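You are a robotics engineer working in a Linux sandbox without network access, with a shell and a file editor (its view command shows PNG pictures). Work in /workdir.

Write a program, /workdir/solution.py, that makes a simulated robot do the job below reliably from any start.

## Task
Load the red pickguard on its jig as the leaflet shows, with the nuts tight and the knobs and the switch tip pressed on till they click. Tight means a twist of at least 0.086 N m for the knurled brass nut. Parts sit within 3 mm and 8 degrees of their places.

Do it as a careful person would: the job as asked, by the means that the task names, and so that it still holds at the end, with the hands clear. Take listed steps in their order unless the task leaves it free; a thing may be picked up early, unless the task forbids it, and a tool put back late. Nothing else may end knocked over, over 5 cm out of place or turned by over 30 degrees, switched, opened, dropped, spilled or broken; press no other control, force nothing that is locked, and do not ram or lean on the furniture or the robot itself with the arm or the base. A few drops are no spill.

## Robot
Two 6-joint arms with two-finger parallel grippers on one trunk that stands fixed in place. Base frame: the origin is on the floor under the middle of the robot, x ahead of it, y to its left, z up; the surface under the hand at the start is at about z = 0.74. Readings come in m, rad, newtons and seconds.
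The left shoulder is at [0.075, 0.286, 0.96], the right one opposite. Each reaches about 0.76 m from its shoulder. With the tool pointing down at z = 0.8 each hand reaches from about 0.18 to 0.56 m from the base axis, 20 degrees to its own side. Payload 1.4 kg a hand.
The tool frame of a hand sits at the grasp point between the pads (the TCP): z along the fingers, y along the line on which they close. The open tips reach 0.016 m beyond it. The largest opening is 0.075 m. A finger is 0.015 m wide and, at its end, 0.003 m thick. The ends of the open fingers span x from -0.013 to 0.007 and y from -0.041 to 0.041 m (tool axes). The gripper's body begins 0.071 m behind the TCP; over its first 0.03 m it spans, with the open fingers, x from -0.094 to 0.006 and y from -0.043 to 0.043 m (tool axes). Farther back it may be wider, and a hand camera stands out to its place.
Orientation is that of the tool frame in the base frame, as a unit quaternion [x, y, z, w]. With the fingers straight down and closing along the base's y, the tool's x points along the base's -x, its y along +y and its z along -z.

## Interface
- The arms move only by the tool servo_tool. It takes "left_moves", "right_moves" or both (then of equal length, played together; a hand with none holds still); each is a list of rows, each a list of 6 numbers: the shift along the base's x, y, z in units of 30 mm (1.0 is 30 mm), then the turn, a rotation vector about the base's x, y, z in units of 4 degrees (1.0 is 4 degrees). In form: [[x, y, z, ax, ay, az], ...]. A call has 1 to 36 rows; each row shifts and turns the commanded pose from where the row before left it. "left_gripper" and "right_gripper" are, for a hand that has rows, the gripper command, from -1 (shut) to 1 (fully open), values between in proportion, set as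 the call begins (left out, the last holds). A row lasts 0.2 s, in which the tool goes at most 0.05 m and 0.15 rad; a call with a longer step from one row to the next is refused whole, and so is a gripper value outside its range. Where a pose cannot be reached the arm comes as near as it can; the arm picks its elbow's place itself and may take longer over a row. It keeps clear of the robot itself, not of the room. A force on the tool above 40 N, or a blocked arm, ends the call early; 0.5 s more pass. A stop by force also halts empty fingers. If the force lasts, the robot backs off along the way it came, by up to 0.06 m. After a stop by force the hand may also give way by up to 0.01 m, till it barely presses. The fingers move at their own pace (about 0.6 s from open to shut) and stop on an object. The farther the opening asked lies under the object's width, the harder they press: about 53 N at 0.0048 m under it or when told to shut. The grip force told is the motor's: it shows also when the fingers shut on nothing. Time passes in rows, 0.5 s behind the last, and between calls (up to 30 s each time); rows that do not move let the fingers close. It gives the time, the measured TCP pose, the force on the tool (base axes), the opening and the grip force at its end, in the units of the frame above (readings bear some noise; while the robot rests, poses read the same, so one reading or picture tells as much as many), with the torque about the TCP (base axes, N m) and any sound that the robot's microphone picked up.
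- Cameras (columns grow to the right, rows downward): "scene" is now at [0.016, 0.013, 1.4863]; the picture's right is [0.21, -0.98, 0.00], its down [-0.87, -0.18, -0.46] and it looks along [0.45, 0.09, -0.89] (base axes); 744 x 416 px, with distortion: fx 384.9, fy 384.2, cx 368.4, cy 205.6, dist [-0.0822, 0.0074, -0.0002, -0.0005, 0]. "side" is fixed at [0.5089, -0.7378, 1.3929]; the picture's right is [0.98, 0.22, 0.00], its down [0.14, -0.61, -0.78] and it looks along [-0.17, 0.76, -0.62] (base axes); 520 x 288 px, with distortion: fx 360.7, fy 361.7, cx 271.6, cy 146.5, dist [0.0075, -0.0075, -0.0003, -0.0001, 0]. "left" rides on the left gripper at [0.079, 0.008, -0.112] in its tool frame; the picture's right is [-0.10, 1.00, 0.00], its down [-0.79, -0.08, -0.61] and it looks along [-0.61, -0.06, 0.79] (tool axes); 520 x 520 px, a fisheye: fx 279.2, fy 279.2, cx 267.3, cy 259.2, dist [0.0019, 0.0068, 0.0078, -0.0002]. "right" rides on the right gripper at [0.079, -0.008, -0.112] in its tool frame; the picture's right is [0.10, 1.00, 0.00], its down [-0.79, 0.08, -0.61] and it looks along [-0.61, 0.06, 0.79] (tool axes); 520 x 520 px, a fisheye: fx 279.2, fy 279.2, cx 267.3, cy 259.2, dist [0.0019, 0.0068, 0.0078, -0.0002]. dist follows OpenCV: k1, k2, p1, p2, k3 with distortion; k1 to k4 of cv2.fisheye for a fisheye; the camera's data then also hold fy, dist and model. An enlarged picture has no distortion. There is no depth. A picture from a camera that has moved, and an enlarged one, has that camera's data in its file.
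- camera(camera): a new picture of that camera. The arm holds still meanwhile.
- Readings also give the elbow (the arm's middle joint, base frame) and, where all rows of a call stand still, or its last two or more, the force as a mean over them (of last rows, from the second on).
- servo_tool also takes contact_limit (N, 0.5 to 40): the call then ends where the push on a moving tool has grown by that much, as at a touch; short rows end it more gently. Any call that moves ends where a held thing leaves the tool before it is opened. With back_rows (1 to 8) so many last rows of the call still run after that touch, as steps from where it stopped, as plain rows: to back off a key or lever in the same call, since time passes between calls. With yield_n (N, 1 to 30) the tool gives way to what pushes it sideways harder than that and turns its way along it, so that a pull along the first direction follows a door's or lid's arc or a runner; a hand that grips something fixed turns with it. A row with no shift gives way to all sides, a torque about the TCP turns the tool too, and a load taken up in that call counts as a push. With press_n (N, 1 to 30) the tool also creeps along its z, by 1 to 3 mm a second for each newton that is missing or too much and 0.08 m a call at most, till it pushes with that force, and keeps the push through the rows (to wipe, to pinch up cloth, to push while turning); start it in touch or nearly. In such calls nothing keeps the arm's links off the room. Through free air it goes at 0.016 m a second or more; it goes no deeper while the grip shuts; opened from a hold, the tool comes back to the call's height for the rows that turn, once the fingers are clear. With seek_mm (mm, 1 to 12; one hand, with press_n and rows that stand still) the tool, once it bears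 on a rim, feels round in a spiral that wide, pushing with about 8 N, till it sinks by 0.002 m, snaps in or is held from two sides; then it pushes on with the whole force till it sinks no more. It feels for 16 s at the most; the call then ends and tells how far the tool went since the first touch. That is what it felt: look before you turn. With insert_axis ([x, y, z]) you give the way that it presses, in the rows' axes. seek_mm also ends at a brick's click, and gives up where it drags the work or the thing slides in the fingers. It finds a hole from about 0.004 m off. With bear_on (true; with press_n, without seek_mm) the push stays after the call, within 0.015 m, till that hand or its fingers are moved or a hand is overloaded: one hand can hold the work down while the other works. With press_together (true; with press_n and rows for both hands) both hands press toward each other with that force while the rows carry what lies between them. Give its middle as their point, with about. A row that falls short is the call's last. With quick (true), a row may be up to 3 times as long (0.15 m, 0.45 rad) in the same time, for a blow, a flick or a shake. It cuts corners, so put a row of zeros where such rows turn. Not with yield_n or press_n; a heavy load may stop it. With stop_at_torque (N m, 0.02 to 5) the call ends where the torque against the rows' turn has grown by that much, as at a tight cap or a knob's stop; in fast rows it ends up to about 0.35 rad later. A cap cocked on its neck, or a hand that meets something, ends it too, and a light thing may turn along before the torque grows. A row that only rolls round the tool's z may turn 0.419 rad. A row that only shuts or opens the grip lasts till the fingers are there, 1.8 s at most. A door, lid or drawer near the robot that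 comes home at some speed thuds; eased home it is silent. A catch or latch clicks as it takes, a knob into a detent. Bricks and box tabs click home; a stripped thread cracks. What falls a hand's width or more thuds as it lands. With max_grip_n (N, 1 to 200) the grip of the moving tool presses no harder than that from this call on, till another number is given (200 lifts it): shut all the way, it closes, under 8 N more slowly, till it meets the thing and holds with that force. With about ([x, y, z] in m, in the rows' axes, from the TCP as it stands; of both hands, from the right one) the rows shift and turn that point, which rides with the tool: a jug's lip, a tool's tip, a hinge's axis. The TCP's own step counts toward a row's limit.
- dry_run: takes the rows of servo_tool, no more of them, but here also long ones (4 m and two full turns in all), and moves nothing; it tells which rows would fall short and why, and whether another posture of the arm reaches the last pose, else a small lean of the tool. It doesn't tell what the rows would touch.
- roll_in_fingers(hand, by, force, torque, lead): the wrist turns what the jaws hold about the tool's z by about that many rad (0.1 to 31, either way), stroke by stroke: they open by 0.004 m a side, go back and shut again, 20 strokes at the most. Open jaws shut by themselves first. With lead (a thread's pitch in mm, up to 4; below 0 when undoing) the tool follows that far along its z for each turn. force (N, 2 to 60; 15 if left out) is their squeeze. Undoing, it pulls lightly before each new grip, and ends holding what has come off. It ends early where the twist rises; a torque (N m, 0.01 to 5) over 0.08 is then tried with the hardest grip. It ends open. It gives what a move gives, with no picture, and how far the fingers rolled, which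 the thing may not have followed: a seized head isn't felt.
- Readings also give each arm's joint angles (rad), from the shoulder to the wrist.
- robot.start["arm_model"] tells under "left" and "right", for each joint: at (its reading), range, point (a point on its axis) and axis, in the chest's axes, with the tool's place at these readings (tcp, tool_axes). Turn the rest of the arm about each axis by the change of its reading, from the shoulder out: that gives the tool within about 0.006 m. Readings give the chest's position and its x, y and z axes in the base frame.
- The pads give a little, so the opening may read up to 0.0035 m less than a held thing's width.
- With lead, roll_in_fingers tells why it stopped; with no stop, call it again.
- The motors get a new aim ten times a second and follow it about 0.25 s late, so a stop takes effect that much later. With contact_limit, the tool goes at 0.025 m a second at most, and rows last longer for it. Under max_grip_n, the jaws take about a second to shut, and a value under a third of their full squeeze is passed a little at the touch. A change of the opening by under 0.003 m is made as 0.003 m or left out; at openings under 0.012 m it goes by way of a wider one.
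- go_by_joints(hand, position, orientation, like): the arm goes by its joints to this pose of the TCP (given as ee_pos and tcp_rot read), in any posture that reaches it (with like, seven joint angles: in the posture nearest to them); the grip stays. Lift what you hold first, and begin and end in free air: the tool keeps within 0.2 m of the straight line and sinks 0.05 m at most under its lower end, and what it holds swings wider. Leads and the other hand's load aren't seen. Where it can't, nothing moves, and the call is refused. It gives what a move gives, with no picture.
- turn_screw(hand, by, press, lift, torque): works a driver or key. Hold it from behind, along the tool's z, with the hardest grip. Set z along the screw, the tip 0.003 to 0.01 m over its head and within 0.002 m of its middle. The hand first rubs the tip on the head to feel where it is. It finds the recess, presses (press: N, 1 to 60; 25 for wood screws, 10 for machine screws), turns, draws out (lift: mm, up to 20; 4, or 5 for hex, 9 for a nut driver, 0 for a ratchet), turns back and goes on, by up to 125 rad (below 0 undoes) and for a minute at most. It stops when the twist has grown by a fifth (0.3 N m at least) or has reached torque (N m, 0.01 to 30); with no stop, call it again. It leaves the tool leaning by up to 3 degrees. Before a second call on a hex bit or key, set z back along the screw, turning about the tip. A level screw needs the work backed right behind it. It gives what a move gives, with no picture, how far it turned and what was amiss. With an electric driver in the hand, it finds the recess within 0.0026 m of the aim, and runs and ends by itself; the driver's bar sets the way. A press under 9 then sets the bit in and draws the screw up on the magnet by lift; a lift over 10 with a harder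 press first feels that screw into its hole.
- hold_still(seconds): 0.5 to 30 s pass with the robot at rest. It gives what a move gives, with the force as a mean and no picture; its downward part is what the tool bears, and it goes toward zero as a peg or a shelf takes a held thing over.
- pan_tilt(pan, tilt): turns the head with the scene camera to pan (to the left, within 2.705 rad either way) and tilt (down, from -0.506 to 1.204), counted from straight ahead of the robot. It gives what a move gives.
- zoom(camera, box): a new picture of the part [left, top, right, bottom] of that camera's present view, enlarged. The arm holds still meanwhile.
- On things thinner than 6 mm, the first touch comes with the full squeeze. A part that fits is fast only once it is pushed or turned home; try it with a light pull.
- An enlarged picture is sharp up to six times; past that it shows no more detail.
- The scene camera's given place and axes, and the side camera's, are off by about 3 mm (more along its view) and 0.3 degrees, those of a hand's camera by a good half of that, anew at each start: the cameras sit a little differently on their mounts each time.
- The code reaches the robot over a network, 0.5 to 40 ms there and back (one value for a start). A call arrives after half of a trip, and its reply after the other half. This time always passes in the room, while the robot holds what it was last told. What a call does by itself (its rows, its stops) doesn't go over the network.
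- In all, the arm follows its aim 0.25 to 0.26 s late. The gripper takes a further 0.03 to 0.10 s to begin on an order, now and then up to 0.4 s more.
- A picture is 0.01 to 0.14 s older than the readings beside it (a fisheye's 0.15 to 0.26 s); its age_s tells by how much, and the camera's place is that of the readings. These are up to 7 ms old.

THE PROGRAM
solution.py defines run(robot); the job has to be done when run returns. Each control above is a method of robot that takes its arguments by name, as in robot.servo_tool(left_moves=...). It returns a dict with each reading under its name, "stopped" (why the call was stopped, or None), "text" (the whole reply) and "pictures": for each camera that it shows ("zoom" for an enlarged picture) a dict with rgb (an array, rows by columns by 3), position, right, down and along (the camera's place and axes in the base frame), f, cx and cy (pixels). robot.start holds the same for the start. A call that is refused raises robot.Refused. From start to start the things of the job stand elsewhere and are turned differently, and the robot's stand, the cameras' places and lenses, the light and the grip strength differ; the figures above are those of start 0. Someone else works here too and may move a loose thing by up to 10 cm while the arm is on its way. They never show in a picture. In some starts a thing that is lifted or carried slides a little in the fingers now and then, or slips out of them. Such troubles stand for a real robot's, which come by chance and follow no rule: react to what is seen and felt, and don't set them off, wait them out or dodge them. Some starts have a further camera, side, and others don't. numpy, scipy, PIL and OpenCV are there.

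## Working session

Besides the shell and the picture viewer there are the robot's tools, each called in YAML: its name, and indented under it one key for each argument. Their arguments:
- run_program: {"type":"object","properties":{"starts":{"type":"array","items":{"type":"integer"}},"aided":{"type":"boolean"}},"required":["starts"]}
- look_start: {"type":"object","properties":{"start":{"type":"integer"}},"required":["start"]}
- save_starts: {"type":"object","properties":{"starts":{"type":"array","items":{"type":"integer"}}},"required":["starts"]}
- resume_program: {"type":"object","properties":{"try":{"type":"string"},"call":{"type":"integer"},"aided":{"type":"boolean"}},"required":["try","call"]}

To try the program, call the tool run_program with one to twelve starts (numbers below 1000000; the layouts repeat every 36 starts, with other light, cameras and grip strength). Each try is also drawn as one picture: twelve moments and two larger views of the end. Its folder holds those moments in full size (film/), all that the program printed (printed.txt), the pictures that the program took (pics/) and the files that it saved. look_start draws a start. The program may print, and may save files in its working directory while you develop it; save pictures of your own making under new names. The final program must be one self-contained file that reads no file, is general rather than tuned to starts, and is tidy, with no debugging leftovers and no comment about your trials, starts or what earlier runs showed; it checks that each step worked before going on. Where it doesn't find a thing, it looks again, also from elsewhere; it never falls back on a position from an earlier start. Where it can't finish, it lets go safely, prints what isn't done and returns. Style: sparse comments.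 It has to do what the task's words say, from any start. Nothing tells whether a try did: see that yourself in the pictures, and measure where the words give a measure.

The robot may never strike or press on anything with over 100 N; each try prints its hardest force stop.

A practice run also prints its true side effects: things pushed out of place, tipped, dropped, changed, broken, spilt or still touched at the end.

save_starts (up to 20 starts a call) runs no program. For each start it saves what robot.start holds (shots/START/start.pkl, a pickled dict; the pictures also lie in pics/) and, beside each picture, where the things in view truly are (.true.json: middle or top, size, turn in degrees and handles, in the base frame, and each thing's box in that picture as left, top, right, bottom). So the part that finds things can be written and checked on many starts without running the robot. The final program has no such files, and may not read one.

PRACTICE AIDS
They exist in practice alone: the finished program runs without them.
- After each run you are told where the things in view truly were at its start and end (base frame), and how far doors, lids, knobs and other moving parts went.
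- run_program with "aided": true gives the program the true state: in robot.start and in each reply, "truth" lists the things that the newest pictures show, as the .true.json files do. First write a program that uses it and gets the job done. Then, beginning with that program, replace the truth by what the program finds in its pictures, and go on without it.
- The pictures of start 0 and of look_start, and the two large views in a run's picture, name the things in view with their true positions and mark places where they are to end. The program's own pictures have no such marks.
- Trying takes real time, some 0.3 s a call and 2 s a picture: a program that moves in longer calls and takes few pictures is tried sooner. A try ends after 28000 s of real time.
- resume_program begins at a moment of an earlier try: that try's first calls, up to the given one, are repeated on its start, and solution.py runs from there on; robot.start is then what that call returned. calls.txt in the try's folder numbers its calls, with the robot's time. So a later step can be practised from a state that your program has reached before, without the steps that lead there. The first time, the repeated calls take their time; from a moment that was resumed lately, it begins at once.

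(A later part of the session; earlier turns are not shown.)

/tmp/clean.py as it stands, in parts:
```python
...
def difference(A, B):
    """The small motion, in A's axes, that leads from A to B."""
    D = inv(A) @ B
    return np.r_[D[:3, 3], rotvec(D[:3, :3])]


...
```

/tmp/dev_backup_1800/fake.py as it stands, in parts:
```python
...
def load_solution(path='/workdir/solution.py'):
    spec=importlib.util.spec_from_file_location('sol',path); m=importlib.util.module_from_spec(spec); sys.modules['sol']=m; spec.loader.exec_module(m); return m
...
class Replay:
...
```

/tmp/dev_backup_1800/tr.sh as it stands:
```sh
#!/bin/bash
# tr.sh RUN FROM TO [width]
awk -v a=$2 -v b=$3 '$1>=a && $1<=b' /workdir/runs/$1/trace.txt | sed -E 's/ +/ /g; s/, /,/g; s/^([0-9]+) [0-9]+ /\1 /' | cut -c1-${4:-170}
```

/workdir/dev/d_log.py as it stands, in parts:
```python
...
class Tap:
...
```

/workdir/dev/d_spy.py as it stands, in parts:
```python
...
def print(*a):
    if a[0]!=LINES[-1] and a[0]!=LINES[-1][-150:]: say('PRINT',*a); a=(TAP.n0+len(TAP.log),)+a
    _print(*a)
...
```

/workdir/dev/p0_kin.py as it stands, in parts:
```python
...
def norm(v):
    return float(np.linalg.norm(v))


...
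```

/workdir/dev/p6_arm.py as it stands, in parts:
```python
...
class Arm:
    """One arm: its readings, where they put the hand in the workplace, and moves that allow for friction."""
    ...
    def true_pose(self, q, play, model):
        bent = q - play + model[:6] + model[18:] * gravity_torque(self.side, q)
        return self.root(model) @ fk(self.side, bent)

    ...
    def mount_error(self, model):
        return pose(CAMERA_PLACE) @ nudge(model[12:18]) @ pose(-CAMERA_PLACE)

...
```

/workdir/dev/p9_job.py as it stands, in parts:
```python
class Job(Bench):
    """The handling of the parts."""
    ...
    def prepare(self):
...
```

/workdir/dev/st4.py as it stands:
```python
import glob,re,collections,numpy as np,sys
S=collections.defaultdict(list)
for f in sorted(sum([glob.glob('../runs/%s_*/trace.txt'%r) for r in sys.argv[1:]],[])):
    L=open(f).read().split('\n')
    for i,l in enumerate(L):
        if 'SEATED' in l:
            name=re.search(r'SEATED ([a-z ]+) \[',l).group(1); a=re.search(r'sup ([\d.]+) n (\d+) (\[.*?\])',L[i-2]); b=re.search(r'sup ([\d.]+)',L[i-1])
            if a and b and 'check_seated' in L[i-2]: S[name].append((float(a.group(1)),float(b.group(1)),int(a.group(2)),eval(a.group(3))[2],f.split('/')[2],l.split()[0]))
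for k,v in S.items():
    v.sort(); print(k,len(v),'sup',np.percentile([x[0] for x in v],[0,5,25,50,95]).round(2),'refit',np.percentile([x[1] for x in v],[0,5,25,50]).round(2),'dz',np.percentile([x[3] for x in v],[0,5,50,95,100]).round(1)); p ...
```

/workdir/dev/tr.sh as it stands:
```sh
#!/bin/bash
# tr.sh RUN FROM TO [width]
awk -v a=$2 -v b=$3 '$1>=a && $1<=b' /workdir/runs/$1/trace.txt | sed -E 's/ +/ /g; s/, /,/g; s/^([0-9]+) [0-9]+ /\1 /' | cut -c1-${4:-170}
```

run_program:
  starts: [18,19,20,21,22,23,24,25,216,218,225,221]

```text
start 18: the program ran to its end; ended at 2457 s after 1620 calls; force stops 0; side effects: none; picture: runs/044_start18/film.png
truly, at the start (base frame, m): red pickguard middle [0.419, 0.397, 0.763], turned -96.0 degrees; bare single coil middle [0.598, -0.073, 0.749], turned -93.0 degrees; cream coil cover middle [0.559, -0.165, 0.749], turned -10.0 degrees; new potentiometer middle [0.333, -0.068, 0.758], turned 154.0 degrees; bare single coil middle [0.275, -0.235, 0.749], turned 58.0 degrees; cream coil cover middle [0.426, -0.103, 0.749], turned 15.0 degrees; new potentiometer middle [0.35, -0.213, 0.758], turned 58.0 degrees; bare single coil middle [0.468, -0.039, 0.749], turned 10.0 degrees; cream coil cover middle [0.705, -0.14, 0.749], turned 16.0 degrees; new potentiometer middle [0.549, -0.055, 0.758], turned 130.0 degrees; green blade switch middle [0.24, 0.24, 0.763], turned 158.0 degrees; knurled brass nut middle [0.276, -0.145, 0.747], turned -93.0 degrees; chrome dome knob middle [0.399, -0.192, 0.749], turned -29.0 degrees; knurled brass nut middle [0.236, 0.049, 0.742], turned 154.0 degrees; chrome dome knob middle [0.459, -0.155, 0.749], turned -9.0 degrees; knurled brass nut middle [0.217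, -0.23, 0.742], turned -29.0 degrees
truly, at the end (base frame, m): red pickguard middle [0.422, 0.135, 0.777], turned -90.0 degrees; bare single coil middle [0.385, 0.169, 0.771], turned -100.0 degrees; cream coil cover middle [0.445, 0.169, 0.774], turned 90.0 degrees; new potentiometer middle [0.385, 0.093, 0.78], turned -93.0 degrees; bare single coil middle [0.505, 0.169, 0.771], turned 89.0 degrees; cream coil cover middle [0.505, 0.17, 0.774], turned -91.0 degrees; new potentiometer middle [0.34, 0.083, 0.78], turned -94.0 degrees; bare single coil middle [0.445, 0.169, 0.771], turned -91.0 degrees; cream coil cover middle [0.385, 0.169, 0.774], turned 80.0 degrees; new potentiometer middle [0.305, 0.057, 0.78], turned -93.0 degrees; green blade switch middle [0.437, 0.076, 0.769], turned 40.0 degrees; knurled brass nut middle [0.305, 0.06, 0.781], turned -55.0 degrees; chrome dome knob middle [0.34, 0.086, 0.793], turned 16.0 degrees; knurled brass nut middle [0.34, 0.086, 0.781], turned 151.0 degrees; chrome dome knob middle [0.305, 0.06, 0.793], turned 38.0 degrees; knurled brass nut middle [0.385, 0.096, 0.781], turned 54.0 degrees
415 Trouble: the pot is not where it was
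1022 Trouble: the nut is not where it was
1101 Trouble: the fingers did not close on the nut
1620 Done: the pickguard is loaded.
1620 2457 real 2574 cpu 371

start 19: the program ran to its end; ended at 2902 s after 2136 calls; force stops 0; side effects: none; picture: runs/044_start19/film.png
truly, at the start (base frame, m): red pickguard middle [0.527, 0.351, 0.763], turned -88.0 degrees; bare single coil middle [0.625, -0.126, 0.749], turned -81.0 degrees; cream coil cover middle [0.699, -0.216, 0.749], turned 35.0 degrees; new potentiometer middle [0.422, -0.073, 0.758], turned -42.0 degrees; bare single coil middle [0.572, -0.113, 0.749], turned -86.0 degrees; cream coil cover middle [0.566, -0.212, 0.749], turned -123.0 degrees; new potentiometer middle [0.699, -0.29, 0.758], turned -132.0 degrees; bare single coil middle [0.567, -0.037, 0.749], turned -177.0 degrees; cream coil cover middle [0.313, -0.206, 0.749], turned -100.0 degrees; new potentiometer middle [0.417, -0.173, 0.758], turned 4.0 degrees; green blade switch middle [0.343, 0.11, 0.763], turned 97.0 degrees; knurled brass nut middle [0.652, -0.267, 0.742], turned 93.0 degrees; chrome dome knob middle [0.415, -0.286, 0.749], turned -97.0 degrees; chrome dome knob middle [0.495, -0.179, 0.749], turned -154.0 degrees; knurled brass nut middle [0.458, -0.242, 0.742], turned -10.0 degrees; chrome dome knob middle [0.485, -0.124, 0.749], turned 9.0 degrees
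truly, at the end (base frame, m): red pickguard middle [0.312, 0.215, 0.765], turned 76.0 degrees; bare single coil middle [0.545, 0.12, 0.771], turned 90.0 degrees; cream coil cover middle [0.485, 0.119, 0.774], turned 80.0 degrees; new potentiometer middle [0.404, 0.244, 0.762], turned 72.0 degrees; bare single coil middle [0.605, 0.118, 0.771], turned -91.0 degrees; cream coil cover middle [0.545, 0.12, 0.774], turned -90.0 degrees; new potentiometer middle [0.444, 0.261, 0.76], turned 72.0 degrees; bare single coil middle [0.484, 0.119, 0.771], turned -100.0 degrees; cream coil cover middle [0.606, 0.118, 0.774], turned -90.0 degrees; new potentiometer middle [0.359, 0.245, 0.767], turned 73.0 degrees; green blade switch middle [0.321, 0.277, 0.763], turned -160.0 degrees; knurled brass nut middle [0.403, 0.241, 0.762], turned -64.0 degrees; chrome dome knob middle [0.359, 0.24, 0.78], turned 160.0 degrees; chrome dome knob middle [0.445, 0.256, 0.773], turned 43.0 degrees; knurled brass nut middle [0.358, 0.241, 0.768], turned -109.0 degrees; chrome dome knob middle [0.405, 0.239, 0.775], turned -170.0 degrees
259 Trouble: the coil is not where it was
1543 Trouble: the fingers did not close on the nut
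2080 Trouble: the switch tip does not sit in its place
2102 Trouble: the left arm was stopped
2107 Trouble: the left arm was stopped
2112 Trouble: the left arm was stopped
2117 Trouble: the left arm was stopped
2122 Trouble: the left arm was stopped
2127 Trouble: the left arm was stopped
2127 Stopped: the left arm was stopped
2132 Trouble: the left arm was stopped
2136 Not done: switch tip
2136 2902 real 2830 cpu 272

start 20: the program ran to its end; ended at 1252 s after 622 calls; force stops 0; side effects: none; picture: runs/044_start20/film.png
truly, at the start (base frame, m): red pickguard middle [0.494, 0.395, 0.763], turned -90.0 degrees; bare single coil middle [0.645, -0.201, 0.749], turned 37.0 degrees; cream coil cover middle [0.696, -0.129, 0.749], turned -9.0 degrees; new potentiometer middle [0.369, -0.163, 0.758], turned 165.0 degrees; bare single coil middle [0.512, -0.056, 0.749], turned -91.0 degrees; cream coil cover middle [0.489, -0.156, 0.749], turned -138.0 degrees; new potentiometer middle [0.371, -0.031, 0.758], turned -105.0 degrees; bare single coil middle [0.553, -0.074, 0.749], turned -89.0 degrees; cream coil cover middle [0.382, -0.21, 0.749], turned 172.0 degrees; new potentiometer middle [0.46, -0.244, 0.758], turned 157.0 degrees; green blade switch middle [0.273, 0.182, 0.763], turned -92.0 degrees; chrome dome knob middle [0.549, -0.198, 0.749], turned -10.0 degrees; knurled brass nut middle [0.467, -0.06, 0.742], turned -158.0 degrees; chrome dome knob middle [0.424, -0.066, 0.749], turned 30.0 degrees; knurled brass nut middle [0.316, 0.077, 0.742], turned 26.0 degrees; chrome dome knob middle [0.396, -0.111, 0.749], turned -58.0 degrees
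truly, at the end (base frame, m): red pickguard middle [0.494, 0.395, 0.763], turned -90.0 degrees; bare single coil middle [0.435, 0.17, 0.771], turned 80.0 degrees; cream coil cover middle [0.298, -0.23, 0.749], turned -154.0 degrees; new potentiometer middle [0.369, -0.163, 0.758], turned 165.0 degrees; bare single coil middle [0.555, 0.169, 0.771], turned -90.0 degrees; cream coil cover middle [0.494, 0.17, 0.774], turned -90.0 degrees; new potentiometer middle [0.371, -0.031, 0.758], turned -105.0 degrees; bare single coil middle [0.494, 0.169, 0.771], turned -90.0 degrees; cream coil cover middle [0.556, 0.168, 0.774], turned 90.0 degrees; new potentiometer middle [0.46, -0.244, 0.758], turned 157.0 degrees; green blade switch middle [0.273, 0.182, 0.763], turned -92.0 degrees; chrome dome knob middle [0.549, -0.198, 0.749], turned -10.0 degrees; chrome dome knob middle [0.424, -0.066, 0.749], turned 30.0 degrees; knurled brass nut middle [0.316, 0.077, 0.742], turned 26.0 degrees; chrome dome knob middle [0.396, -0.111, 0.749], turned -58.0 degrees; cream switch tip middle [0.287, 0.409, 0.746], turned 37.0 degrees
133 Trouble: the coil is not where it was
168 Trouble: the right arm was stopped on its way
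226 Trouble: the left arm was stopped on its way
309 Trouble: the left arm was stopped
472 Trouble: the fingers did not close on the cover
503 Trouble: the right arm was stopped on its way
528 Trouble: the cover is not where it was
551 Trouble: the cover is not where it was
574 Trouble: the cover is not where it was
597 Trouble: the cover is not where it was
620 Trouble: the cover is not where it was
620 Stopped: the cover is not where it was
622 Not done: cover, pot, pot, pot, switch, pickguard, nut, nut, nut, knob, knob, knob, switch tip
622 1252 real 1256 cpu 385

start 21: the program ran to its end; ended at 1993 s after 1410 calls; force stops 0; side effects: none; picture: runs/044_start21/film.png
truly, at the start (base frame, m): red pickguard middle [0.38, 0.315, 0.763], turned -91.0 degrees; bare single coil middle [0.663, -0.247, 0.749], turned -93.0 degrees; cream coil cover middle [0.58, -0.25, 0.749], turned 39.0 degrees; new potentiometer middle [0.243, 0.109, 0.758], turned 135.0 degrees; bare single coil middle [0.514, -0.096, 0.749], turned -93.0 degrees; cream coil cover middle [0.47, -0.218, 0.749], turned -47.0 degrees; new potentiometer middle [0.325, -0.221, 0.758], turned 147.0 degrees; bare single coil middle [0.453, -0.119, 0.749], turned -77.0 degrees; cream coil cover middle [0.557, -0.138, 0.749], turned 90.0 degrees; new potentiometer middle [0.232, 0.046, 0.758], turned -79.0 degrees; green blade switch middle [0.226, 0.167, 0.763], turned 135.0 degrees; knurled brass nut middle [0.396, -0.097, 0.742], turned -158.0 degrees; chrome dome knob middle [0.343, -0.089, 0.749], turned 170.0 degrees; knurled brass nut middle [0.226, -0.265, 0.742], turned 71.0 degrees; chrome dome knob middle [0.325, -0.165, 0.749], turned -170.0 degrees; knurled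 brass nut middle [0.372, -0.288, 0.742], turned 63.0 degrees
truly, at the end (base frame, m): red pickguard middle [0.422, 0.084, 0.777], turned -90.0 degrees; bare single coil middle [0.385, 0.119, 0.771], turned -100.0 degrees; cream coil cover middle [0.386, 0.119, 0.774], turned 80.0 degrees; new potentiometer middle [0.34, 0.033, 0.78], turned -93.0 degrees; bare single coil middle [0.445, 0.119, 0.771], turned -90.0 degrees; cream coil cover middle [0.506, 0.118, 0.774], turned -91.0 degrees; new potentiometer middle [0.305, 0.007, 0.78], turned -93.0 degrees; bare single coil middle [0.505, 0.118, 0.771], turned -91.0 degrees; cream coil cover middle [0.446, 0.119, 0.774], turned 89.0 degrees; new potentiometer middle [0.385, 0.043, 0.78], turned -92.0 degrees; green blade switch middle [0.437, 0.027, 0.769], turned 40.0 degrees; knurled brass nut middle [0.305, 0.01, 0.781], turned -1.0 degrees; chrome dome knob middle [0.305, 0.01, 0.793], turned 80.0 degrees; knurled brass nut middle [0.385, 0.046, 0.781], turned 142.0 degrees; chrome dome knob middle [0.34, 0.036, 0.793], turned -140.0 degrees; knurled brass nut middle [0.34, 0.036, 0.781], turned 129.0 degrees
1283 Trouble: the switch tip is not to be found
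1410 Done: the pickguard is loaded.
1410 1993 real 2117 cpu 171

start 22: the program ran to its end; ended at 2128 s after 1447 calls; force stops 0; side effects: none; picture: runs/044_start22/film.png
truly, at the start (base frame, m): red pickguard middle [0.435, 0.198, 0.763], turned -93.0 degrees; bare single coil middle [0.65, -0.311, 0.749], turned 151.0 degrees; cream coil cover middle [0.524, -0.283, 0.749], turned 67.0 degrees; new potentiometer middle [0.238, 0.119, 0.758], turned 176.0 degrees; bare single coil middle [0.242, -0.387, 0.749], turned -104.0 degrees; cream coil cover middle [0.515, -0.391, 0.749], turned 91.0 degrees; new potentiometer middle [0.453, -0.224, 0.758], turned -126.0 degrees; bare single coil middle [0.249, -0.111, 0.749], turned -121.0 degrees; cream coil cover middle [0.347, -0.322, 0.749], turned 6.0 degrees; new potentiometer middle [0.523, -0.208, 0.758], turned -127.0 degrees; green blade switch middle [0.243, 0.302, 0.763], turned 168.0 degrees; knurled brass nut middle [0.329, -0.256, 0.742], turned 2.0 degrees; chrome dome knob middle [0.414, -0.371, 0.749], turned 88.0 degrees; knurled brass nut middle [0.455, -0.166, 0.742], turned 113.0 degrees; chrome dome knob middle [0.371, -0.166, 0.749], turned 144.0 degrees; knurled brass nut middle [0.387, -0.248, 0.742], turned 14.0 degrees
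truly, at the end (base frame, m): red pickguard middle [0.422, -0.016, 0.777], turned -90.0 degrees; bare single coil middle [0.385, 0.019, 0.771], turned -101.0 degrees; cream coil cover middle [0.386, 0.019, 0.774], turned 79.0 degrees; new potentiometer middle [0.385, -0.058, 0.78], turned -91.0 degrees; bare single coil middle [0.505, 0.019, 0.771], turned 89.0 degrees; cream coil cover middle [0.446, 0.019, 0.774], turned -91.0 degrees; new potentiometer middle [0.34, -0.068, 0.78], turned -91.0 degrees; bare single coil middle [0.445, 0.019, 0.771], turned -91.0 degrees; cream coil cover middle [0.506, 0.019, 0.774], turned 89.0 degrees; new potentiometer middle [0.305, -0.093, 0.78], turned -92.0 degrees; green blade switch middle [0.437, -0.073, 0.769], turned -140.0 degrees; knurled brass nut middle [0.385, -0.054, 0.781], turned 137.0 degrees; chrome dome knob middle [0.305, -0.09, 0.793], turned 43.0 degrees; knurled brass nut middle [0.305, -0.09, 0.781], turned -136.0 degrees; chrome dome knob middle [0.34, -0.064, 0.793], turned 172.0 degrees; knurled brass nut middle [0.34, -0.064, 0.781], turned 142.0 degrees
1447 Done: the pickguard is loaded.
1447 2128 real 2268 cpu 249

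start 23: the program ran to its end; ended at 2343 s after 1746 calls; force stops 0; side effects: none; picture: runs/044_start23/film.png
truly, at the start (base frame, m): red pickguard middle [0.49, 0.256, 0.763], turned -89.0 degrees; bare single coil middle [0.649, -0.195, 0.749], turned 83.0 degrees; cream coil cover middle [0.605, -0.309, 0.749], turned -126.0 degrees; new potentiometer middle [0.455, -0.218, 0.758], turned 82.0 degrees; bare single coil middle [0.345, 0.018, 0.749], turned -93.0 degrees; cream coil cover middle [0.538, -0.283, 0.749], turned -74.0 degrees; new potentiometer middle [0.407, -0.186, 0.758], turned 105.0 degrees; bare single coil middle [0.511, -0.183, 0.749], turned 73.0 degrees; cream coil cover middle [0.471, -0.333, 0.749], turned 67.0 degrees; new potentiometer middle [0.578, -0.141, 0.758], turned -123.0 degrees; green blade switch middle [0.324, 0.285, 0.763], turned 85.0 degrees; knurled brass nut middle [0.426, -0.115, 0.742], turned -31.0 degrees; chrome dome knob middle [0.707, -0.342, 0.749], turned 64.0 degrees; knurled brass nut middle [0.451, -0.159, 0.742], turned -55.0 degrees; chrome dome knob middle [0.312, -0.212, 0.749], turned -32.0 degrees; knurled brass nut middle [0.423, -0.3, 0.742], turned 83.0 degrees
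truly, at the end (base frame, m): red pickguard middle [0.523, 0.034, 0.777], turned -90.0 degrees; bare single coil middle [0.485, 0.069, 0.771], turned 79.0 degrees; cream coil cover middle [0.486, 0.069, 0.774], turned -101.0 degrees; new potentiometer middle [0.44, -0.017, 0.78], turned -91.0 degrees; bare single coil middle [0.605, 0.068, 0.771], turned -90.0 degrees; cream coil cover middle [0.546, 0.069, 0.774], turned 89.0 degrees; new potentiometer middle [0.485, -0.007, 0.78], turned -93.0 degrees; bare single coil middle [0.545, 0.069, 0.771], turned 89.0 degrees; cream coil cover middle [0.606, 0.068, 0.774], turned -91.0 degrees; new potentiometer middle [0.405, -0.043, 0.78], turned -93.0 degrees; green blade switch middle [0.538, -0.023, 0.769], turned 40.0 degrees; chrome dome knob middle [0.405, -0.04, 0.793], turned 16.0 degrees; chrome dome knob middle [0.485, -0.004, 0.793], turned -108.0 degrees; knurled brass nut middle [0.485, -0.004, 0.781], turned 175.0 degrees; chrome dome knob middle [0.44, -0.014, 0.793], turned 106.0 degrees; cream switch tip middle [0.538, -0.023, 0.791], turned -174.0 degrees
138 Trouble: the right arm was stopped on its way
992 Trouble: the nut is not where it was
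1045 Trouble: the right arm was stopped
1746 Done: the pickguard is loaded.
1746 2343 real 2352 cpu 207

start 24: the program ran to its end; ended at 1992 s after 1432 calls; force stops 0; side effects: none; picture: runs/044_start24/film.png
truly, at the start (base frame, m): red pickguard middle [0.442, 0.409, 0.763], turned -88.0 degrees; bare single coil middle [0.514, -0.027, 0.749], turned -84.0 degrees; cream coil cover middle [0.675, -0.13, 0.749], turned 29.0 degrees; new potentiometer middle [0.364, -0.042, 0.758], turned -179.0 degrees; bare single coil middle [0.44, -0.016, 0.749], turned -33.0 degrees; cream coil cover middle [0.589, -0.065, 0.749], turned -90.0 degrees; new potentiometer middle [0.489, 0.051, 0.758], turned -145.0 degrees; bare single coil middle [0.319, -0.149, 0.749], turned -73.0 degrees; cream coil cover middle [0.442, -0.131, 0.749], turned 29.0 degrees; new potentiometer middle [0.524, -0.112, 0.758], turned -32.0 degrees; green blade switch middle [0.233, 0.431, 0.763], turned 15.0 degrees; knurled brass nut middle [0.239, 0.063, 0.742], turned 115.0 degrees; chrome dome knob middle [0.354, 0.008, 0.749], turned 75.0 degrees; knurled brass nut middle [0.233, 0.257, 0.742], turned 145.0 degrees; chrome dome knob middle [0.238, -0.17, 0.749], turned -104.0 degrees; knurled brass nut middle [0.247, 0.131, 0.742], turned -50.0 degrees
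truly, at the end (base frame, m): red pickguard middle [0.422, 0.184, 0.777], turned -90.0 degrees; bare single coil middle [0.385, 0.22, 0.771], turned -100.0 degrees; cream coil cover middle [0.385, 0.219, 0.774], turned 79.0 degrees; new potentiometer middle [0.385, 0.143, 0.78], turned -91.0 degrees; bare single coil middle [0.445, 0.219, 0.771], turned -91.0 degrees; cream coil cover middle [0.445, 0.219, 0.774], turned -91.0 degrees; new potentiometer middle [0.34, 0.133, 0.78], turned -90.0 degrees; bare single coil middle [0.505, 0.219, 0.771], turned -91.0 degrees; cream coil cover middle [0.505, 0.218, 0.774], turned 89.0 degrees; new potentiometer middle [0.305, 0.107, 0.78], turned -90.0 degrees; green blade switch middle [0.437, 0.127, 0.769], turned 40.0 degrees; knurled brass nut middle [0.34, 0.136, 0.781], turned -160.0 degrees; chrome dome knob middle [0.305, 0.11, 0.793], turned 16.0 degrees; knurled brass nut middle [0.385, 0.146, 0.781], turned -132.0 degrees; chrome dome knob middle [0.385, 0.146, 0.793], turned 166.0 degrees; knurled brass nut middle [0.305, 0.11, 0.781], turned 32.0 degrees
312 Trouble: the cover is not where it was
431 Trouble: the left arm was stopped on its way
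1432 Done: the pickguard is loaded.
1432 1992 real 2005 cpu 164

start 25: the program ran to its end; ended at 2307 s after 1519 calls; force stops 0; side effects: none; picture: runs/044_start25/film.png
truly, at the start (base frame, m): red pickguard middle [0.413, 0.215, 0.763], turned -89.0 degrees; bare single coil middle [0.616, -0.299, 0.749], turned 77.0 degrees; cream coil cover middle [0.518, -0.282, 0.749], turned -177.0 degrees; new potentiometer middle [0.508, -0.165, 0.758], turned -15.0 degrees; bare single coil middle [0.458, -0.242, 0.749], turned 3.0 degrees; cream coil cover middle [0.457, -0.393, 0.749], turned 163.0 degrees; new potentiometer middle [0.473, -0.338, 0.758], turned 70.0 degrees; bare single coil middle [0.259, -0.115, 0.749], turned 78.0 degrees; cream coil cover middle [0.428, -0.307, 0.749], turned -93.0 degrees; new potentiometer middle [0.249, -0.382, 0.758], turned -47.0 degrees; green blade switch middle [0.242, 0.113, 0.763], turned -76.0 degrees; knurled brass nut middle [0.424, -0.171, 0.742], turned -124.0 degrees; chrome dome knob middle [0.345, -0.282, 0.749], turned 93.0 degrees; knurled brass nut middle [0.318, -0.224, 0.742], turned -52.0 degrees; chrome dome knob middle [0.329, -0.363, 0.749], turned 76.0 degrees; knurled brass nut middle [0.28, -0.241, 0.747], turned 137.0 degrees
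truly, at the end (base frame, m): red pickguard middle [0.422, -0.016, 0.777], turned -90.0 degrees; bare single coil middle [0.385, 0.019, 0.771], turned 80.0 degrees; cream coil cover middle [0.385, 0.019, 0.774], turned -100.0 degrees; new potentiometer middle [0.305, -0.093, 0.78], turned -93.0 degrees; bare single coil middle [0.445, 0.019, 0.771], turned 89.0 degrees; cream coil cover middle [0.445, 0.019, 0.774], turned -90.0 degrees; new potentiometer middle [0.34, -0.067, 0.78], turned -93.0 degrees; bare single coil middle [0.505, 0.019, 0.771], turned -91.0 degrees; cream coil cover middle [0.505, 0.019, 0.774], turned 90.0 degrees; new potentiometer middle [0.385, -0.057, 0.78], turned -93.0 degrees; green blade switch middle [0.437, -0.073, 0.769], turned -140.0 degrees; knurled brass nut middle [0.34, -0.064, 0.781], turned 19.0 degrees; chrome dome knob middle [0.34, -0.064, 0.793], turned 124.0 degrees; knurled brass nut middle [0.385, -0.054, 0.781], turned 94.0 degrees; chrome dome knob middle [0.385, -0.054, 0.793], turned 15.0 degrees; knurled brass nut middle [0.305, -0.09, 0.781], turned 45.0 degrees
957 Trouble: the nut is not to be found
1519 Done: the pickguard is loaded.
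1519 2307 real 2582 cpu 439

start 216: the program ran to its end; ended at 2289 s after 1272 calls; force stops 0; side effects: none; picture: runs/044_start216/film.png
truly, at the start (base frame, m): red pickguard middle [0.335, 0.334, 0.763], turned -89.0 degrees; bare single coil middle [0.489, -0.122, 0.749], turned -69.0 degrees; cream coil cover middle [0.674, -0.242, 0.749], turned 7.0 degrees; new potentiometer middle [0.387, -0.071, 0.758], turned 92.0 degrees; bare single coil middle [0.433, -0.094, 0.749], turned -97.0 degrees; cream coil cover middle [0.468, -0.241, 0.749], turned -102.0 degrees; new potentiometer middle [0.18, -0.272, 0.758], turned -175.0 degrees; bare single coil middle [0.295, -0.294, 0.749], turned 91.0 degrees; cream coil cover middle [0.355, -0.145, 0.749], turned -92.0 degrees; new potentiometer middle [0.402, -0.261, 0.758], turned -156.0 degrees; green blade switch middle [0.195, 0.403, 0.763], turned -89.0 degrees; knurled brass nut middle [0.251, -0.253, 0.742], turned -164.0 degrees; chrome dome knob middle [0.316, -0.182, 0.749], turned -19.0 degrees; knurled brass nut middle [0.194, -0.032, 0.742], turned 162.0 degrees; chrome dome knob middle [0.25, -0.185, 0.749], turned -86.0 degrees; knurled brass nut middle [0.17, -0.149, 0.742], turned 170.0 degrees
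truly, at the end (base frame, m): red pickguard middle [0.373, 0.084, 0.777], turned -90.0 degrees; bare single coil middle [0.335, 0.119, 0.771], turned -100.0 degrees; cream coil cover middle [0.335, 0.119, 0.774], turned 80.0 degrees; new potentiometer middle [0.29, 0.033, 0.78], turned -94.0 degrees; bare single coil middle [0.395, 0.119, 0.771], turned -91.0 degrees; cream coil cover middle [0.396, 0.119, 0.774], turned -91.0 degrees; new potentiometer middle [0.335, 0.043, 0.78], turned -92.0 degrees; bare single coil middle [0.455, 0.119, 0.771], turned -91.0 degrees; cream coil cover middle [0.456, 0.119, 0.774], turned -91.0 degrees; new potentiometer middle [0.255, 0.007, 0.78], turned -92.0 degrees; green blade switch middle [0.388, 0.027, 0.769], turned -140.0 degrees; knurled brass nut middle [0.291, 0.036, 0.781], turned -169.0 degrees; chrome dome knob middle [0.316, -0.182, 0.749], turned -19.0 degrees; knurled brass nut middle [0.335, 0.046, 0.781], turned 92.0 degrees; chrome dome knob middle [0.26, -0.186, 0.749], turned -98.0 degrees; knurled brass nut middle [0.163, -0.111, 0.742], turned 165.0 degrees
267 Trouble: the cover is not where it was
1111 Trouble: the nut is not where it was
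1136 Trouble: the nut is out of reach
1204 Trouble: the nut is not where it was
1225 Trouble: the nut is out of reach
1240 Trouble: the nut is out of reach
1255 Trouble: the nut is out of reach
1270 Trouble: the nut is out of reach
1270 Stopped: the nut is out of reach
1272 Not done: nut, knob, knob, knob, switch tip
1272 2289 real 2588 cpu 778

start 218: the program ran to its end; ended at 2587 s after 1699 calls; force stops 0; side effects: none; picture: runs/044_start218/film.png
truly, at the start (base frame, m): red pickguard middle [0.461, 0.425, 0.763], turned -85.0 degrees; bare single coil middle [0.565, 0.009, 0.749], turned -112.0 degrees; cream coil cover middle [0.74, -0.095, 0.749], turned 71.0 degrees; new potentiometer middle [0.275, 0.084, 0.758], turned -39.0 degrees; bare single coil middle [0.545, -0.102, 0.749], turned 164.0 degrees; cream coil cover middle [0.395, -0.191, 0.749], turned 0.0 degrees; new potentiometer middle [0.66, -0.087, 0.758], turned -77.0 degrees; bare single coil middle [0.482, -0.004, 0.749], turned -87.0 degrees; cream coil cover middle [0.534, -0.186, 0.749], turned 167.0 degrees; new potentiometer middle [0.362, -0.04, 0.758], turned 126.0 degrees; green blade switch middle [0.315, 0.485, 0.763], turned -85.0 degrees; knurled brass nut middle [0.425, 0.028, 0.742], turned -96.0 degrees; chrome dome knob middle [0.451, -0.078, 0.749], turned -75.0 degrees; knurled brass nut middle [0.288, 0.19, 0.742], turned 142.0 degrees; chrome dome knob middle [0.352, -0.098, 0.749], turned 168.0 degrees; knurled brass nut middle [0.381, 0.005, 0.742], turned -125.0 degrees
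truly, at the end (base frame, m): red pickguard middle [0.473, 0.184, 0.777], turned -90.0 degrees; bare single coil middle [0.435, 0.219, 0.771], turned -100.0 degrees; cream coil cover middle [0.436, 0.219, 0.774], turned 80.0 degrees; new potentiometer middle [0.435, 0.143, 0.78], turned -93.0 degrees; bare single coil middle [0.495, 0.219, 0.771], turned 90.0 degrees; cream coil cover middle [0.556, 0.219, 0.774], turned -91.0 degrees; new potentiometer middle [0.355, 0.107, 0.78], turned -94.0 degrees; bare single coil middle [0.555, 0.219, 0.771], turned -90.0 degrees; cream coil cover middle [0.496, 0.219, 0.774], turned 89.0 degrees; new potentiometer middle [0.39, 0.133, 0.78], turned -94.0 degrees; green blade switch middle [0.487, 0.127, 0.769], turned -140.0 degrees; knurled brass nut middle [0.355, 0.11, 0.781], turned -30.0 degrees; chrome dome knob middle [0.355, 0.11, 0.793], turned -60.0 degrees; knurled brass nut middle [0.435, 0.146, 0.781], turned -150.0 degrees; chrome dome knob middle [0.435, 0.146, 0.793], turned 82.0 degrees; knurled brass nut middle [0.39, 0.136, 0.781], turned -44.0 degrees
517 Trouble: the pot is not where it was
551 Trouble: the right arm was stopped
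574 Trouble: the pot is not where it was
631 Trouble: the right arm was stopped
654 Trouble: the pot is not where it was
1699 Done: the pickguard is loaded.
1699 2587 real 2640 cpu 371

start 225: the program ran to its end; ended at 91 s after 47 calls; force stops 0; side effects: none; picture: runs/044_start225/film.png
truly, at the start (base frame, m): red pickguard middle [0.519, 0.225, 0.763], turned -81.0 degrees; bare single coil middle [0.598, -0.203, 0.749], turned -98.0 degrees; cream coil cover middle [0.726, -0.347, 0.749], turned -92.0 degrees; new potentiometer middle [0.332, -0.112, 0.758], turned 82.0 degrees; bare single coil middle [0.537, -0.193, 0.749], turned -87.0 degrees; cream coil cover middle [0.53, -0.282, 0.749], turned 34.0 degrees; new potentiometer middle [0.322, 0.002, 0.758], turned 154.0 degrees; bare single coil middle [0.453, -0.298, 0.749], turned -101.0 degrees; cream coil cover middle [0.603, -0.394, 0.749], turned 1.0 degrees; new potentiometer middle [0.372, -0.351, 0.758], turned 1.0 degrees; green blade switch middle [0.324, 0.256, 0.763], turned -120.0 degrees; knurled brass nut middle [0.326, -0.364, 0.742], turned -88.0 degrees; chrome dome knob middle [0.402, -0.284, 0.749], turned 42.0 degrees; knurled brass nut middle [0.339, 0.068, 0.742], turned -36.0 degrees; chrome dome knob middle [0.436, -0.163, 0.749], turned 74.0 degrees; knurled brass nut middle [0.598, -0.285, 0.742], turned 9.0 degrees
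truly, at the end (base frame, m): red pickguard middle [0.519, 0.225, 0.763], turned -81.0 degrees; bare single coil middle [0.598, -0.203, 0.749], turned -98.0 degrees; cream coil cover middle [0.726, -0.347, 0.749], turned -92.0 degrees; new potentiometer middle [0.332, -0.112, 0.758], turned 82.0 degrees; bare single coil middle [0.537, -0.193, 0.749], turned -87.0 degrees; cream coil cover middle [0.53, -0.282, 0.749], turned 34.0 degrees; new potentiometer middle [0.322, 0.002, 0.758], turned 154.0 degrees; bare single coil middle [0.453, -0.298, 0.749], turned -101.0 degrees; cream coil cover middle [0.603, -0.394, 0.749], turned 1.0 degrees; new potentiometer middle [0.372, -0.351, 0.758], turned 1.0 degrees; green blade switch middle [0.324, 0.256, 0.763], turned -120.0 degrees; knurled brass nut middle [0.326, -0.364, 0.742], turned -88.0 degrees; chrome dome knob middle [0.402, -0.284, 0.749], turned 42.0 degrees; knurled brass nut middle [0.339, 0.068, 0.742], turned -36.0 degrees; chrome dome knob middle [0.436, -0.163, 0.749], turned 74.0 degrees; knurled brass nut middle [0.598, -0.285, 0.742], turned 9.0 degrees
44 Stopped: the left hand's camera can't make out the jig
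47 Not done: coil, coil, coil, cover, cover, cover, pot, pot, pot, switch, pickguard, nut, nut, nut, knob, knob, knob, switch tip
47 91 real 135 cpu 21

start 221: the program ran to its end; ended at 2004 s after 1428 calls; force stops 0; side effects: none; picture: runs/044_start221/film.png
truly, at the start (base frame, m): red pickguard middle [0.382, 0.466, 0.763], turned -92.0 degrees; bare single coil middle [0.463, -0.194, 0.749], turned 176.0 degrees; cream coil cover middle [0.472, -0.109, 0.749], turned -98.0 degrees; new potentiometer middle [0.491, -0.037, 0.758], turned 51.0 degrees; bare single coil middle [0.577, -0.126, 0.749], turned 144.0 degrees; cream coil cover middle [0.315, -0.019, 0.749], turned -173.0 degrees; new potentiometer middle [0.193, -0.162, 0.758], turned 85.0 degrees; bare single coil middle [0.367, 0.048, 0.749], turned -2.0 degrees; cream coil cover middle [0.359, -0.176, 0.749], turned -118.0 degrees; new potentiometer middle [0.404, -0.009, 0.758], turned 61.0 degrees; green blade switch middle [0.174, 0.515, 0.763], turned 43.0 degrees; knurled brass nut middle [0.428, -0.134, 0.742], turned 12.0 degrees; chrome dome knob middle [0.248, -0.18, 0.749], turned 65.0 degrees; knurled brass nut middle [0.284, 0.037, 0.742], turned 142.0 degrees; chrome dome knob middle [0.571, -0.045, 0.749], turned -32.0 degrees; knurled brass nut middle [0.261, -0.082, 0.742], turned 155.0 degrees
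truly, at the end (base frame, m): red pickguard middle [0.372, 0.185, 0.777], turned -90.0 degrees; bare single coil middle [0.395, 0.219, 0.771], turned 90.0 degrees; cream coil cover middle [0.335, 0.219, 0.774], turned -100.0 degrees; new potentiometer middle [0.255, 0.107, 0.78], turned -91.0 degrees; bare single coil middle [0.335, 0.219, 0.771], turned -100.0 degrees; cream coil cover middle [0.455, 0.219, 0.774], turned -91.0 degrees; new potentiometer middle [0.335, 0.143, 0.78], turned -93.0 degrees; bare single coil middle [0.455, 0.219, 0.771], turned -91.0 degrees; cream coil cover middle [0.395, 0.219, 0.774], turned -90.0 degrees; new potentiometer middle [0.29, 0.133, 0.78], turned -92.0 degrees; green blade switch middle [0.387, 0.127, 0.769], turned 40.0 degrees; knurled brass nut middle [0.255, 0.111, 0.781], turned -58.0 degrees; chrome dome knob middle [0.335, 0.146, 0.793], turned -26.0 degrees; knurled brass nut middle [0.29, 0.136, 0.781], turned -143.0 degrees; chrome dome knob middle [0.255, 0.111, 0.793], turned -3.0 degrees; knurled brass nut middle [0.335, 0.146, 0.781], turned -124.0 degrees
412 Trouble: the pot is not where it was
1428 Done: the pickguard is loaded.
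1428 2004 real 2021 cpu 148
```

```bash
cd /workdir/dev; ./tr.sh 044_start19 2010 2103 190 | grep -v "fit fit_mounted\|fit match\|fit refit" | tail -75
```

```text
2011 move (1) [-0.7,0.3,-0.2] [-0.2,-0.3,-0.1]
2014 grip (1) 21.7
2015 move (1) [1.6,-0.9,0.2] [0.1,-0.0,-0.2]
2018 at_rest (0) switch tip [331.7,244.4,748.8] tilt 0 sup 0.68
2018 inspect (3) switch tip [331.7,244.4,740.4] 39
2018 carry_over (10) CARRIED
2018 PICK switch tip left [331.7,244.4,740.4] w 11.8 lean -22 final
2020 grip (1) 22.6
2023 move (1) [2.6,-0.4,-1.4] [0.1,-0.4,-0.0]
2025 settle (2) err 0.2 at [0.1,-0.2,0.3] [0.1,0.3,-0.1]
2026 move (1) [-0.2,-0.4,-0.6] [-0.1,0.1,-0.1]
2026 settle (0) err 0.4 at [-0.2,-0.4,-0.6] [-0.1,0.1,-0.1]
2028 grip (1) 11.8
2029 grip (1) 11.2
2030 move (1) [1.2,-0.1,1.1] [-0.0,-0.2,0.0]
2031 see_held sup 0.75 n 10 [0.0,0.2,0.1] [-0.0,-0.3,-0.0]
2034 move (1) [0.1,0.6,-1.0] [0.0,0.3,-0.1]
2035 see_held sup 0.81 n 10 [-0.0,0.0,-0.1] [0.1,0.5,0.0]
2035 sight (1) part-point [-0.9,12.9,10.8] 0.3
2035 fit find_lever sup 0.51 n 38 [-0.0,-0.1,-0.0] [-0.0,-0.0,0.0]
2035 find_lever (0) LEVER [0.3,-0.2,0.0] [-0.0,-0.0,0.1]
2036 move (1) [-0.4,-0.1,0.4] [0.0,-0.1,-0.0]
2038 see_held sup 0.82 n 10 [0.0,0.0,0.0] [0.1,0.0,0.0]
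2038 sight (2) part-point [1.1,0.6,11.1] 0.7
2039 move (1) [-0.8,-0.3,-1.3] [0.0,0.4,-0.0]
2045 settle (6) err 0.3 at [-0.3,0.2,-1.0] [-0.0,0.0,0.0]
2050 touch (5) True [0.0,-1.2,1.4] [-0.4,0.5,0.0]
2053 see_held sup 0.75 n 10 [0.0,-0.0,-0.0] [0.0,0.1,0.0]
2053 sight (3) part-point [2.9,-0.9,1.9] 0.4
2054 move (1) [-0.5,0.1,0.6] [0.0,0.0,0.0]
2054 gauge [-1.0,-0.1,1.6]
2055 move (1) [1.0,-0.2,2.1] [-0.3,-0.5,0.0]
2061 settle (6) err 0.4 at [1.8,-0.3,5.2] [-0.4,-0.8,-0.0]
2064 see_held sup 0.78 n 10 [0.0,-0.0,-0.1] [0.1,0.5,0.0]
2064 sight (3) part-point [1.9,0.6,5.2] 0.4
2066 settle (2) err 0.3 at [0.9,-0.5,2.6] [-1.3,-0.3,-0.0]
2070 feel True -0.9,0.2,-0.3 1.0,-0.5,-0.6 -0.4,-0.3,-0.9 -0.3,-0.3,-2.0 [-1.1,0.4,-0.0]
2071 descend (1) f 4 above -1.0 z 17.5 F [0.6,1.2,6.5] 
2072 descend (1) f 8 above -1.5 z 14.0 F [0.4,-0.3,9.4] 
2073 ! servo_tool heard: snap
2073 descend (1) f 12 above -3.7 z 8.3 F [-0.4,-0.5,12.2] snap
2075 see_held sup 0.76 n 10 [-0.0,0.0,-0.1] [0.0,0.2,0.0]
2075 sight (2) part-point [-0.8,-0.5,-9.2] 0.3
2077 grip (1) 22.0
2078 move (1) [1.5,-0.4,1.8] [-0.1,-0.4,-0.2]
2080 sight (2) 
2080 fit check_seated sup 0.82 n 38 [-0.9,-0.8,2.3] [-1.4,0.1,-0.1]
2080 FAILED Failed('the switch tip does not sit in its place') 
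2080 PRINT Trouble: the switch tip does not sit in its place
2081 STEP 18 switch tip
2084 sight (1) 
2084 resume (3) RESUMED
2084 PICK switch tip left [530.4,30.0,786.7] w 11.8 lean 22 final
2086 grip (1) 23.2
2089 move (1) [0.2,0.5,-1.9] [0.1,0.1,-0.2]
2091 settle (2) err 0.7 at [0.7,0.2,1.2] [-0.1,-0.2,-0.2]
2092 move (1) [-0.7,0.9,-2.6] [0.1,0.3,0.1]
2094 settle (2) err 0.4 at [0.4,-0.2,0.4] [-0.2,0.0,0.1]
2096 grip (1) 11.2
2097 grip (1) 10.5
2098 move (1) [-2.3,1.1,-11.5] [0.6,1.0,-0.0]
2099 see_held sup 0.66 n 17 [0.2,0.2,0.1] [-0.0,0.1,0.0]
2102 FAILED Failed('the left arm was stopped') 
2102 PRINT Trouble: the left arm was stopped
```

```bash
cd /workdir/dev; ./tr.sh 044_start225 0 47 170 | cut -c1-170 | tail -32; python st4.py 2>&1 | tail -12 | cut -c1-220
```

```text
8 fit find_jig sup 0.83 n 877 [2.9,-0.6,-7.1] [-0.1,0.4,-0.0]
16 fit find_large sup 0.65 n 489 [0.8,2.2,-0.5] [-0.0,0.1,0.6]
16 find_guard (0) [([518.8,229.7,761.0],[-0.0,0.1,9.2])]
16 fit find_large sup 0.58 n 89 [-1.8,-0.7,0.0] [0.0,-0.0,0.0]
16 fit find_large sup 0.49 n 96 [-0.7,-1.9,0.0] [0.0,0.0,0.6]
16 survey (8) jig [521.8,-11.5,770.0] pickgua(519,230,761|9) coil(597,-199,740|82) coil(536,-189,740|93) coil(452,-294,740|79) cover(529,-278,740|34) cover(725,-343,740|8
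20 fit fit_mounted sup 0.70 n 314 [-1.5,18.2,-10.9] [4.2,5.1,-1.1]
20 calibrate (0) 5.73 
23 fit fit_mounted sup 0.31 n 524 [-32.1,13.9,25.8] [1.8,8.0,0.9]
26 fit fit_mounted sup 0.67 n 442 [-0.7,-3.9,-14.5] [0.6,4.4,-0.8]
26 calibrate (0) 0.62 
29 fit fit_mounted sup 0.65 n 540 [-0.8,-0.8,0.3] [0.0,0.0,-0.1]
29 calibrate (0) 0.58 
32 fit fit_mounted sup 0.73 n 405 [-24.1,3.7,-18.4] [1.0,6.1,0.3]
32 calibrate (0) 4.76 
35 fit fit_mounted sup 0.63 n 387 [10.7,5.4,9.7] [-0.6,-1.8,0.6]
35 calibrate (0) 5.99 
38 fit fit_mounted sup 0.71 n 281 [2.3,15.3,-7.3] [0.1,-0.6,0.2]
38 calibrate (0) 9.54 
41 fit fit_mounted sup 0.73 n 333 [3.4,9.3,-1.6] [1.0,-0.2,1.1]
41 calibrate (0) 11.42 
44 fit fit_mounted sup 0.69 n 525 [-0.1,2.5,-3.1] [0.4,0.0,-0.1]
44 calibrate (0) 11.83 [7,-15,7,-116,-12,14,-26,0,3,14,-8,1,1,0,0,-1,2,0,0,0,2,6,3,0]
44 fit find_fingers sup 0.68 n 896 [-0.9,-0.9,-0.1] [0.1,-0.0,-0.2]
44 find_fingers (0) [-0.9,-0.9,-0.1]
44 calibrate (0) 11.71 [7,-13,6,-115,-12,18,-26,1,2,14,-9,1,1,1,0,0,3,3,0,0,2,5,2,0]
44 PRINT Stopped: the left hand's camera can't make out the jig
47 PRINT Not done: coil,coil,coil,cover,cover,cover,pot,pot,pot,switch,pickguard,nut,nut,nut,knob,knob,knob,switch tip
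47 real 135 cpu 21
```

```bash
cd /workdir/dev; cat fake.py | head -60; cat st4.py | head -30
```

```text
# kinematic stand-in that only checks that the code runs (pictures come from a logged run or are blank)
import pickle,sys,glob,cv2,numpy as np,importlib.util
def load_solution(path='/workdir/solution.py'):
    spec=importlib.util.spec_from_file_location('sol',path); m=importlib.util.module_from_spec(spec); sys.modules['sol']=m; spec.loader.exec_module(m); return m
class Diverged(BaseException): pass
class Replay:
    fake=True
    class Refused(Exception): pass
    def __init__(s,run):
        s.d=pickle.load(open(f'/workdir/runs/{run}/log.pkl','rb')); s.start=s.d['start']; s.i=0
        s.files=[f for f in sorted(glob.glob(f'/workdir/runs/{run}/pics/*.png'),key=lambda f:int(f.split('/')[-1].split('_')[0])) if not f.split('/')[-1].startswith('000_')]
        s.pic={}; k=0
        n=sum(len(r['pictures']) for _,_,r in s.d['log']); k=len(s.files)-n
        for i,(name,kw,r) in enumerate(s.d['log']):
            for c in r['pictures']: s.pic[i+1]=s.files[k]; k+=1
    def __getattr__(s,name):
        def call(**kw):
            if s.i>=len(s.d['log']) or s.d['log'][s.i][0]!=name: raise Diverged(f'call {s.i+1}: {name}')
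            r=dict(s.d['log'][s.i][2]); s.i+=1
            r['pictures']={c:dict(p,rgb=cv2.imread(s.pic[s.i])[:,:,::-1]) for c,p in r['pictures'].items()}
            return r
        return call
def sheet(run,calls,cols=4,size=460,out='/workdir/pics/a.png',marks=True):
    from mont import mont
    R=Replay(run); ims=[]
    for c in calls:
        c=min(R.pic,key=lambda k:abs(k-c-0.1)); im=cv2.imread(R.pic[c]); k=size/im.shape[1]; im=cv2.resize(im,None,fx=k,fy=k,interpolation=cv2.INTER_AREA if k<1 else cv2.INTER_CUBIC)
        for j,(n,who,uv) in enumerate([m for m in R.d['marks'] if m[0]==c and marks]):
            for u in (uv+0.5)*k-0.5:
                if abs(u).max()<3000: cv2.circle(im,(int(u[0]*16),int(u[1]*16)),11,[(0,255,0),(255,0,255),(0,0,255),(255,255,0)][j%4],-1,cv2.LINE_AA,4)
        cv2.putText(im,str(c),(4,22),0,0.7,(0,255,255),2); ims.append(im)
    mont(ims,min(cols,len(ims)),out)
if __name__=='__main__':
    if sys.argv[1]=='replay':
        m=load_solution(); m.run(Replay(sys.argv[2])); open('/workdir/pics/trace.txt','w').write('\n'.join(m.LINES)+'\n')
    else: sheet(sys.argv[1],[int(x) for x in sys.argv[4:]],int(sys.argv[2]),int(sys.argv[3]))
import glob,re,collections,numpy as np,sys
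S=collections.defaultdict(list)
for f in sorted(sum([glob.glob('../runs/%s_*/trace.txt'%r) for r in sys.argv[1:]],[])):
    L=open(f).read().split('\n')
    for i,l in enumerate(L):
        if 'SEATED' in l:
            name=re.search(r'SEATED ([a-z ]+) \[',l).group(1); a=re.search(r'sup ([\d.]+) n (\d+) (\[.*?\])',L[i-2]); b=re.search(r'sup ([\d.]+)',L[i-1])
            if a and b and 'check_seated' in L[i-2]: S[name].append((float(a.group(1)),float(b.group(1)),int(a.group(2)),eval(a.group(3))[2],f.split('/')[2],l.split()[0]))
for k,v in S.items():
    v.sort(); print(k,len(v),'sup',np.percentile([x[0] for x in v],[0,5,25,50,95]).round(2),'refit',np.percentile([x[1] for x in v],[0,5,25,50]).round(2),'dz',np.percentile([x[3] for x in v],[0,5,50,95,100]).round(1)); print('    ',v[:2],sorted(v,key=lambda x:x[1])[:2])
```

```bash
cd /workdir/dev; python st4.py 039 040 041 042 044 2>&1 | grep -v "^     " | cut -c1-200; cat > t83.py <<'E'
from fake import *
m=load_solution()
S=[]
_c=m.Arm.calibrate
def cal(s,g): S[:]=[s,list(g)]; return _c(s,g)
m.Arm.calibrate=cal
R=Replay('044_start225'); m.TAP=m.Tap(R); m.LINES.append(''); job=m.Job(m.TAP)
try: job.prepare()
except BaseException as e: print(repr(e))
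arm,G=S; pickle.dump((arm.mount,arm.tips_seen,[(v.q,v.play,seen,anchor,w) for v,seen,anchor,w in G]),open('/tmp/c225.pkl','wb'))
from scipy.optimize import least_squares
def misses(model,G):
    out=[(model-m.MODEL_MEAN)/m.MODEL_SIGMA]
    for view,seen,anchor,weight in G:
        camera=arm.true_pose(view.q,view.play,model)@arm.mount_error(model)@arm.mount
        out.append(weight@m.difference(camera@seen,anchor))
    return np.concatenate(out)
print(len(G))
for k in [None]+list(range(len(G))):
    g=[x for i,x in enumerate(G) if i!=k]
    r=least_squares(misses,m.MODEL_MEAN,x_scale=m.MODEL_SIGMA,args=(g,)); print(k,r.nfev,np.sqrt(np.mean(r.fun**2)).round(2),(r.x*1000).round().astype(int)[:12].tolist(),np.linalg.norm(r.fun[24:].reshape(-1,6),axis=1).round(1))
E
python t83.py 2>&1 | tail -12
```

```text
coil 138 sup [0.61 0.69 0.74 0.79 0.89] refit [0.6  0.68 0.73 0.79] dz [-0.6 -0.3  0.   0.4  0.5]
cover 135 sup [0.62 0.67 0.73 0.76 0.85] refit [0.6  0.65 0.72 0.75] dz [-0.6 -0.2  0.2  0.9  1.3]
pot 129 sup [0.33 0.52 0.56 0.59 0.64] refit [0.34 0.51 0.55 0.58] dz [-0.9 -0.5  0.1  0.5  0.8]
switch 40 sup [0.46 0.52 0.57 0.65 0.76] refit [0.18 0.49 0.56 0.64] dz [-2.2 -1.6 -0.3  0.4  0.6]
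pickguard 38 sup [0.33 0.52 0.59 0.63 0.75] refit [0.27 0.41 0.5  0.56] dz [-1.1 -0.7  0.   0.5  1.6]
nut 110 sup [0.4  0.43 0.53 0.55 0.61] refit [0.32 0.42 0.52 0.54] dz [-0.2  0.3  1.   1.6  2.4]
knob 105 sup [0.51 0.54 0.59 0.62 0.71] refit [0.28 0.48 0.58 0.61] dz [-2.1 -1.4 -0.3  0.8  1.2]
switch tip 31 sup [0.54 0.57 0.71 0.77 0.84] refit [0.16 0.28 0.54 0.68] dz [-0.7 -0.3  0.9  1.9  2.2]
Failed("the left hand's camera can't make out the jig")
8
None 9 8.09 [23, -42, -24, -146, -28, -2, -26, -7, 4, 50, 30, 4] [18.6 10.  13.7 42.1 33.2  8.3 22.9 15.2]
0 10 7.71 [22, -14, 8, -167, -19, -7, -24, -8, 11, 44, 44, 4] [ 8.9 21.4 35.4 31.2  7.6 18.5 15.8]
1 9 8.29 [25, -67, -9, -143, -32, -5, -25, -8, 0, 52, 29, 4] [17.8 16.1 41.  32.9  9.1 23.1 16.7]
2 10 8.12 [30, -43, -39, -142, -25, -11, -28, -10, 4, 42, 34, 5] [22.8 13.1 40.1 29.5  9.9 21.  13.7]
3 6 0.87 [8, -2, 7, -108, -7, 12, -28, 1, 2, 4, -15, 1] [1.6 1.9 3.1 1.6 3.  1.6 1.9]
4 8 4.96 [-5, -14, -59, -152, -49, 51, -22, 9, 3, 77, -16, -1] [11.4 10.7  4.7 21.  10.5 10.2 14. ]
5 8 8.36 [22, -45, -21, -144, -27, -2, -24, -7, 1, 47, 27, 3] [17.6 10.5 14.3 41.3 32.4 23.9 16.3]
6 8 7.47 [37, -66, -3, -158, -42, -13, -27, -11, 10, 61, 38, 6] [16.7 11.2 13.4 35.6 27.6 14.5 19.9]
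7 11 7.79 [31, -34, 13, -144, -28, -11, -30, -9, 2, 54, 35, 5] [21.5 11.4  9.9 37.  31.  10.6 26.6]
```

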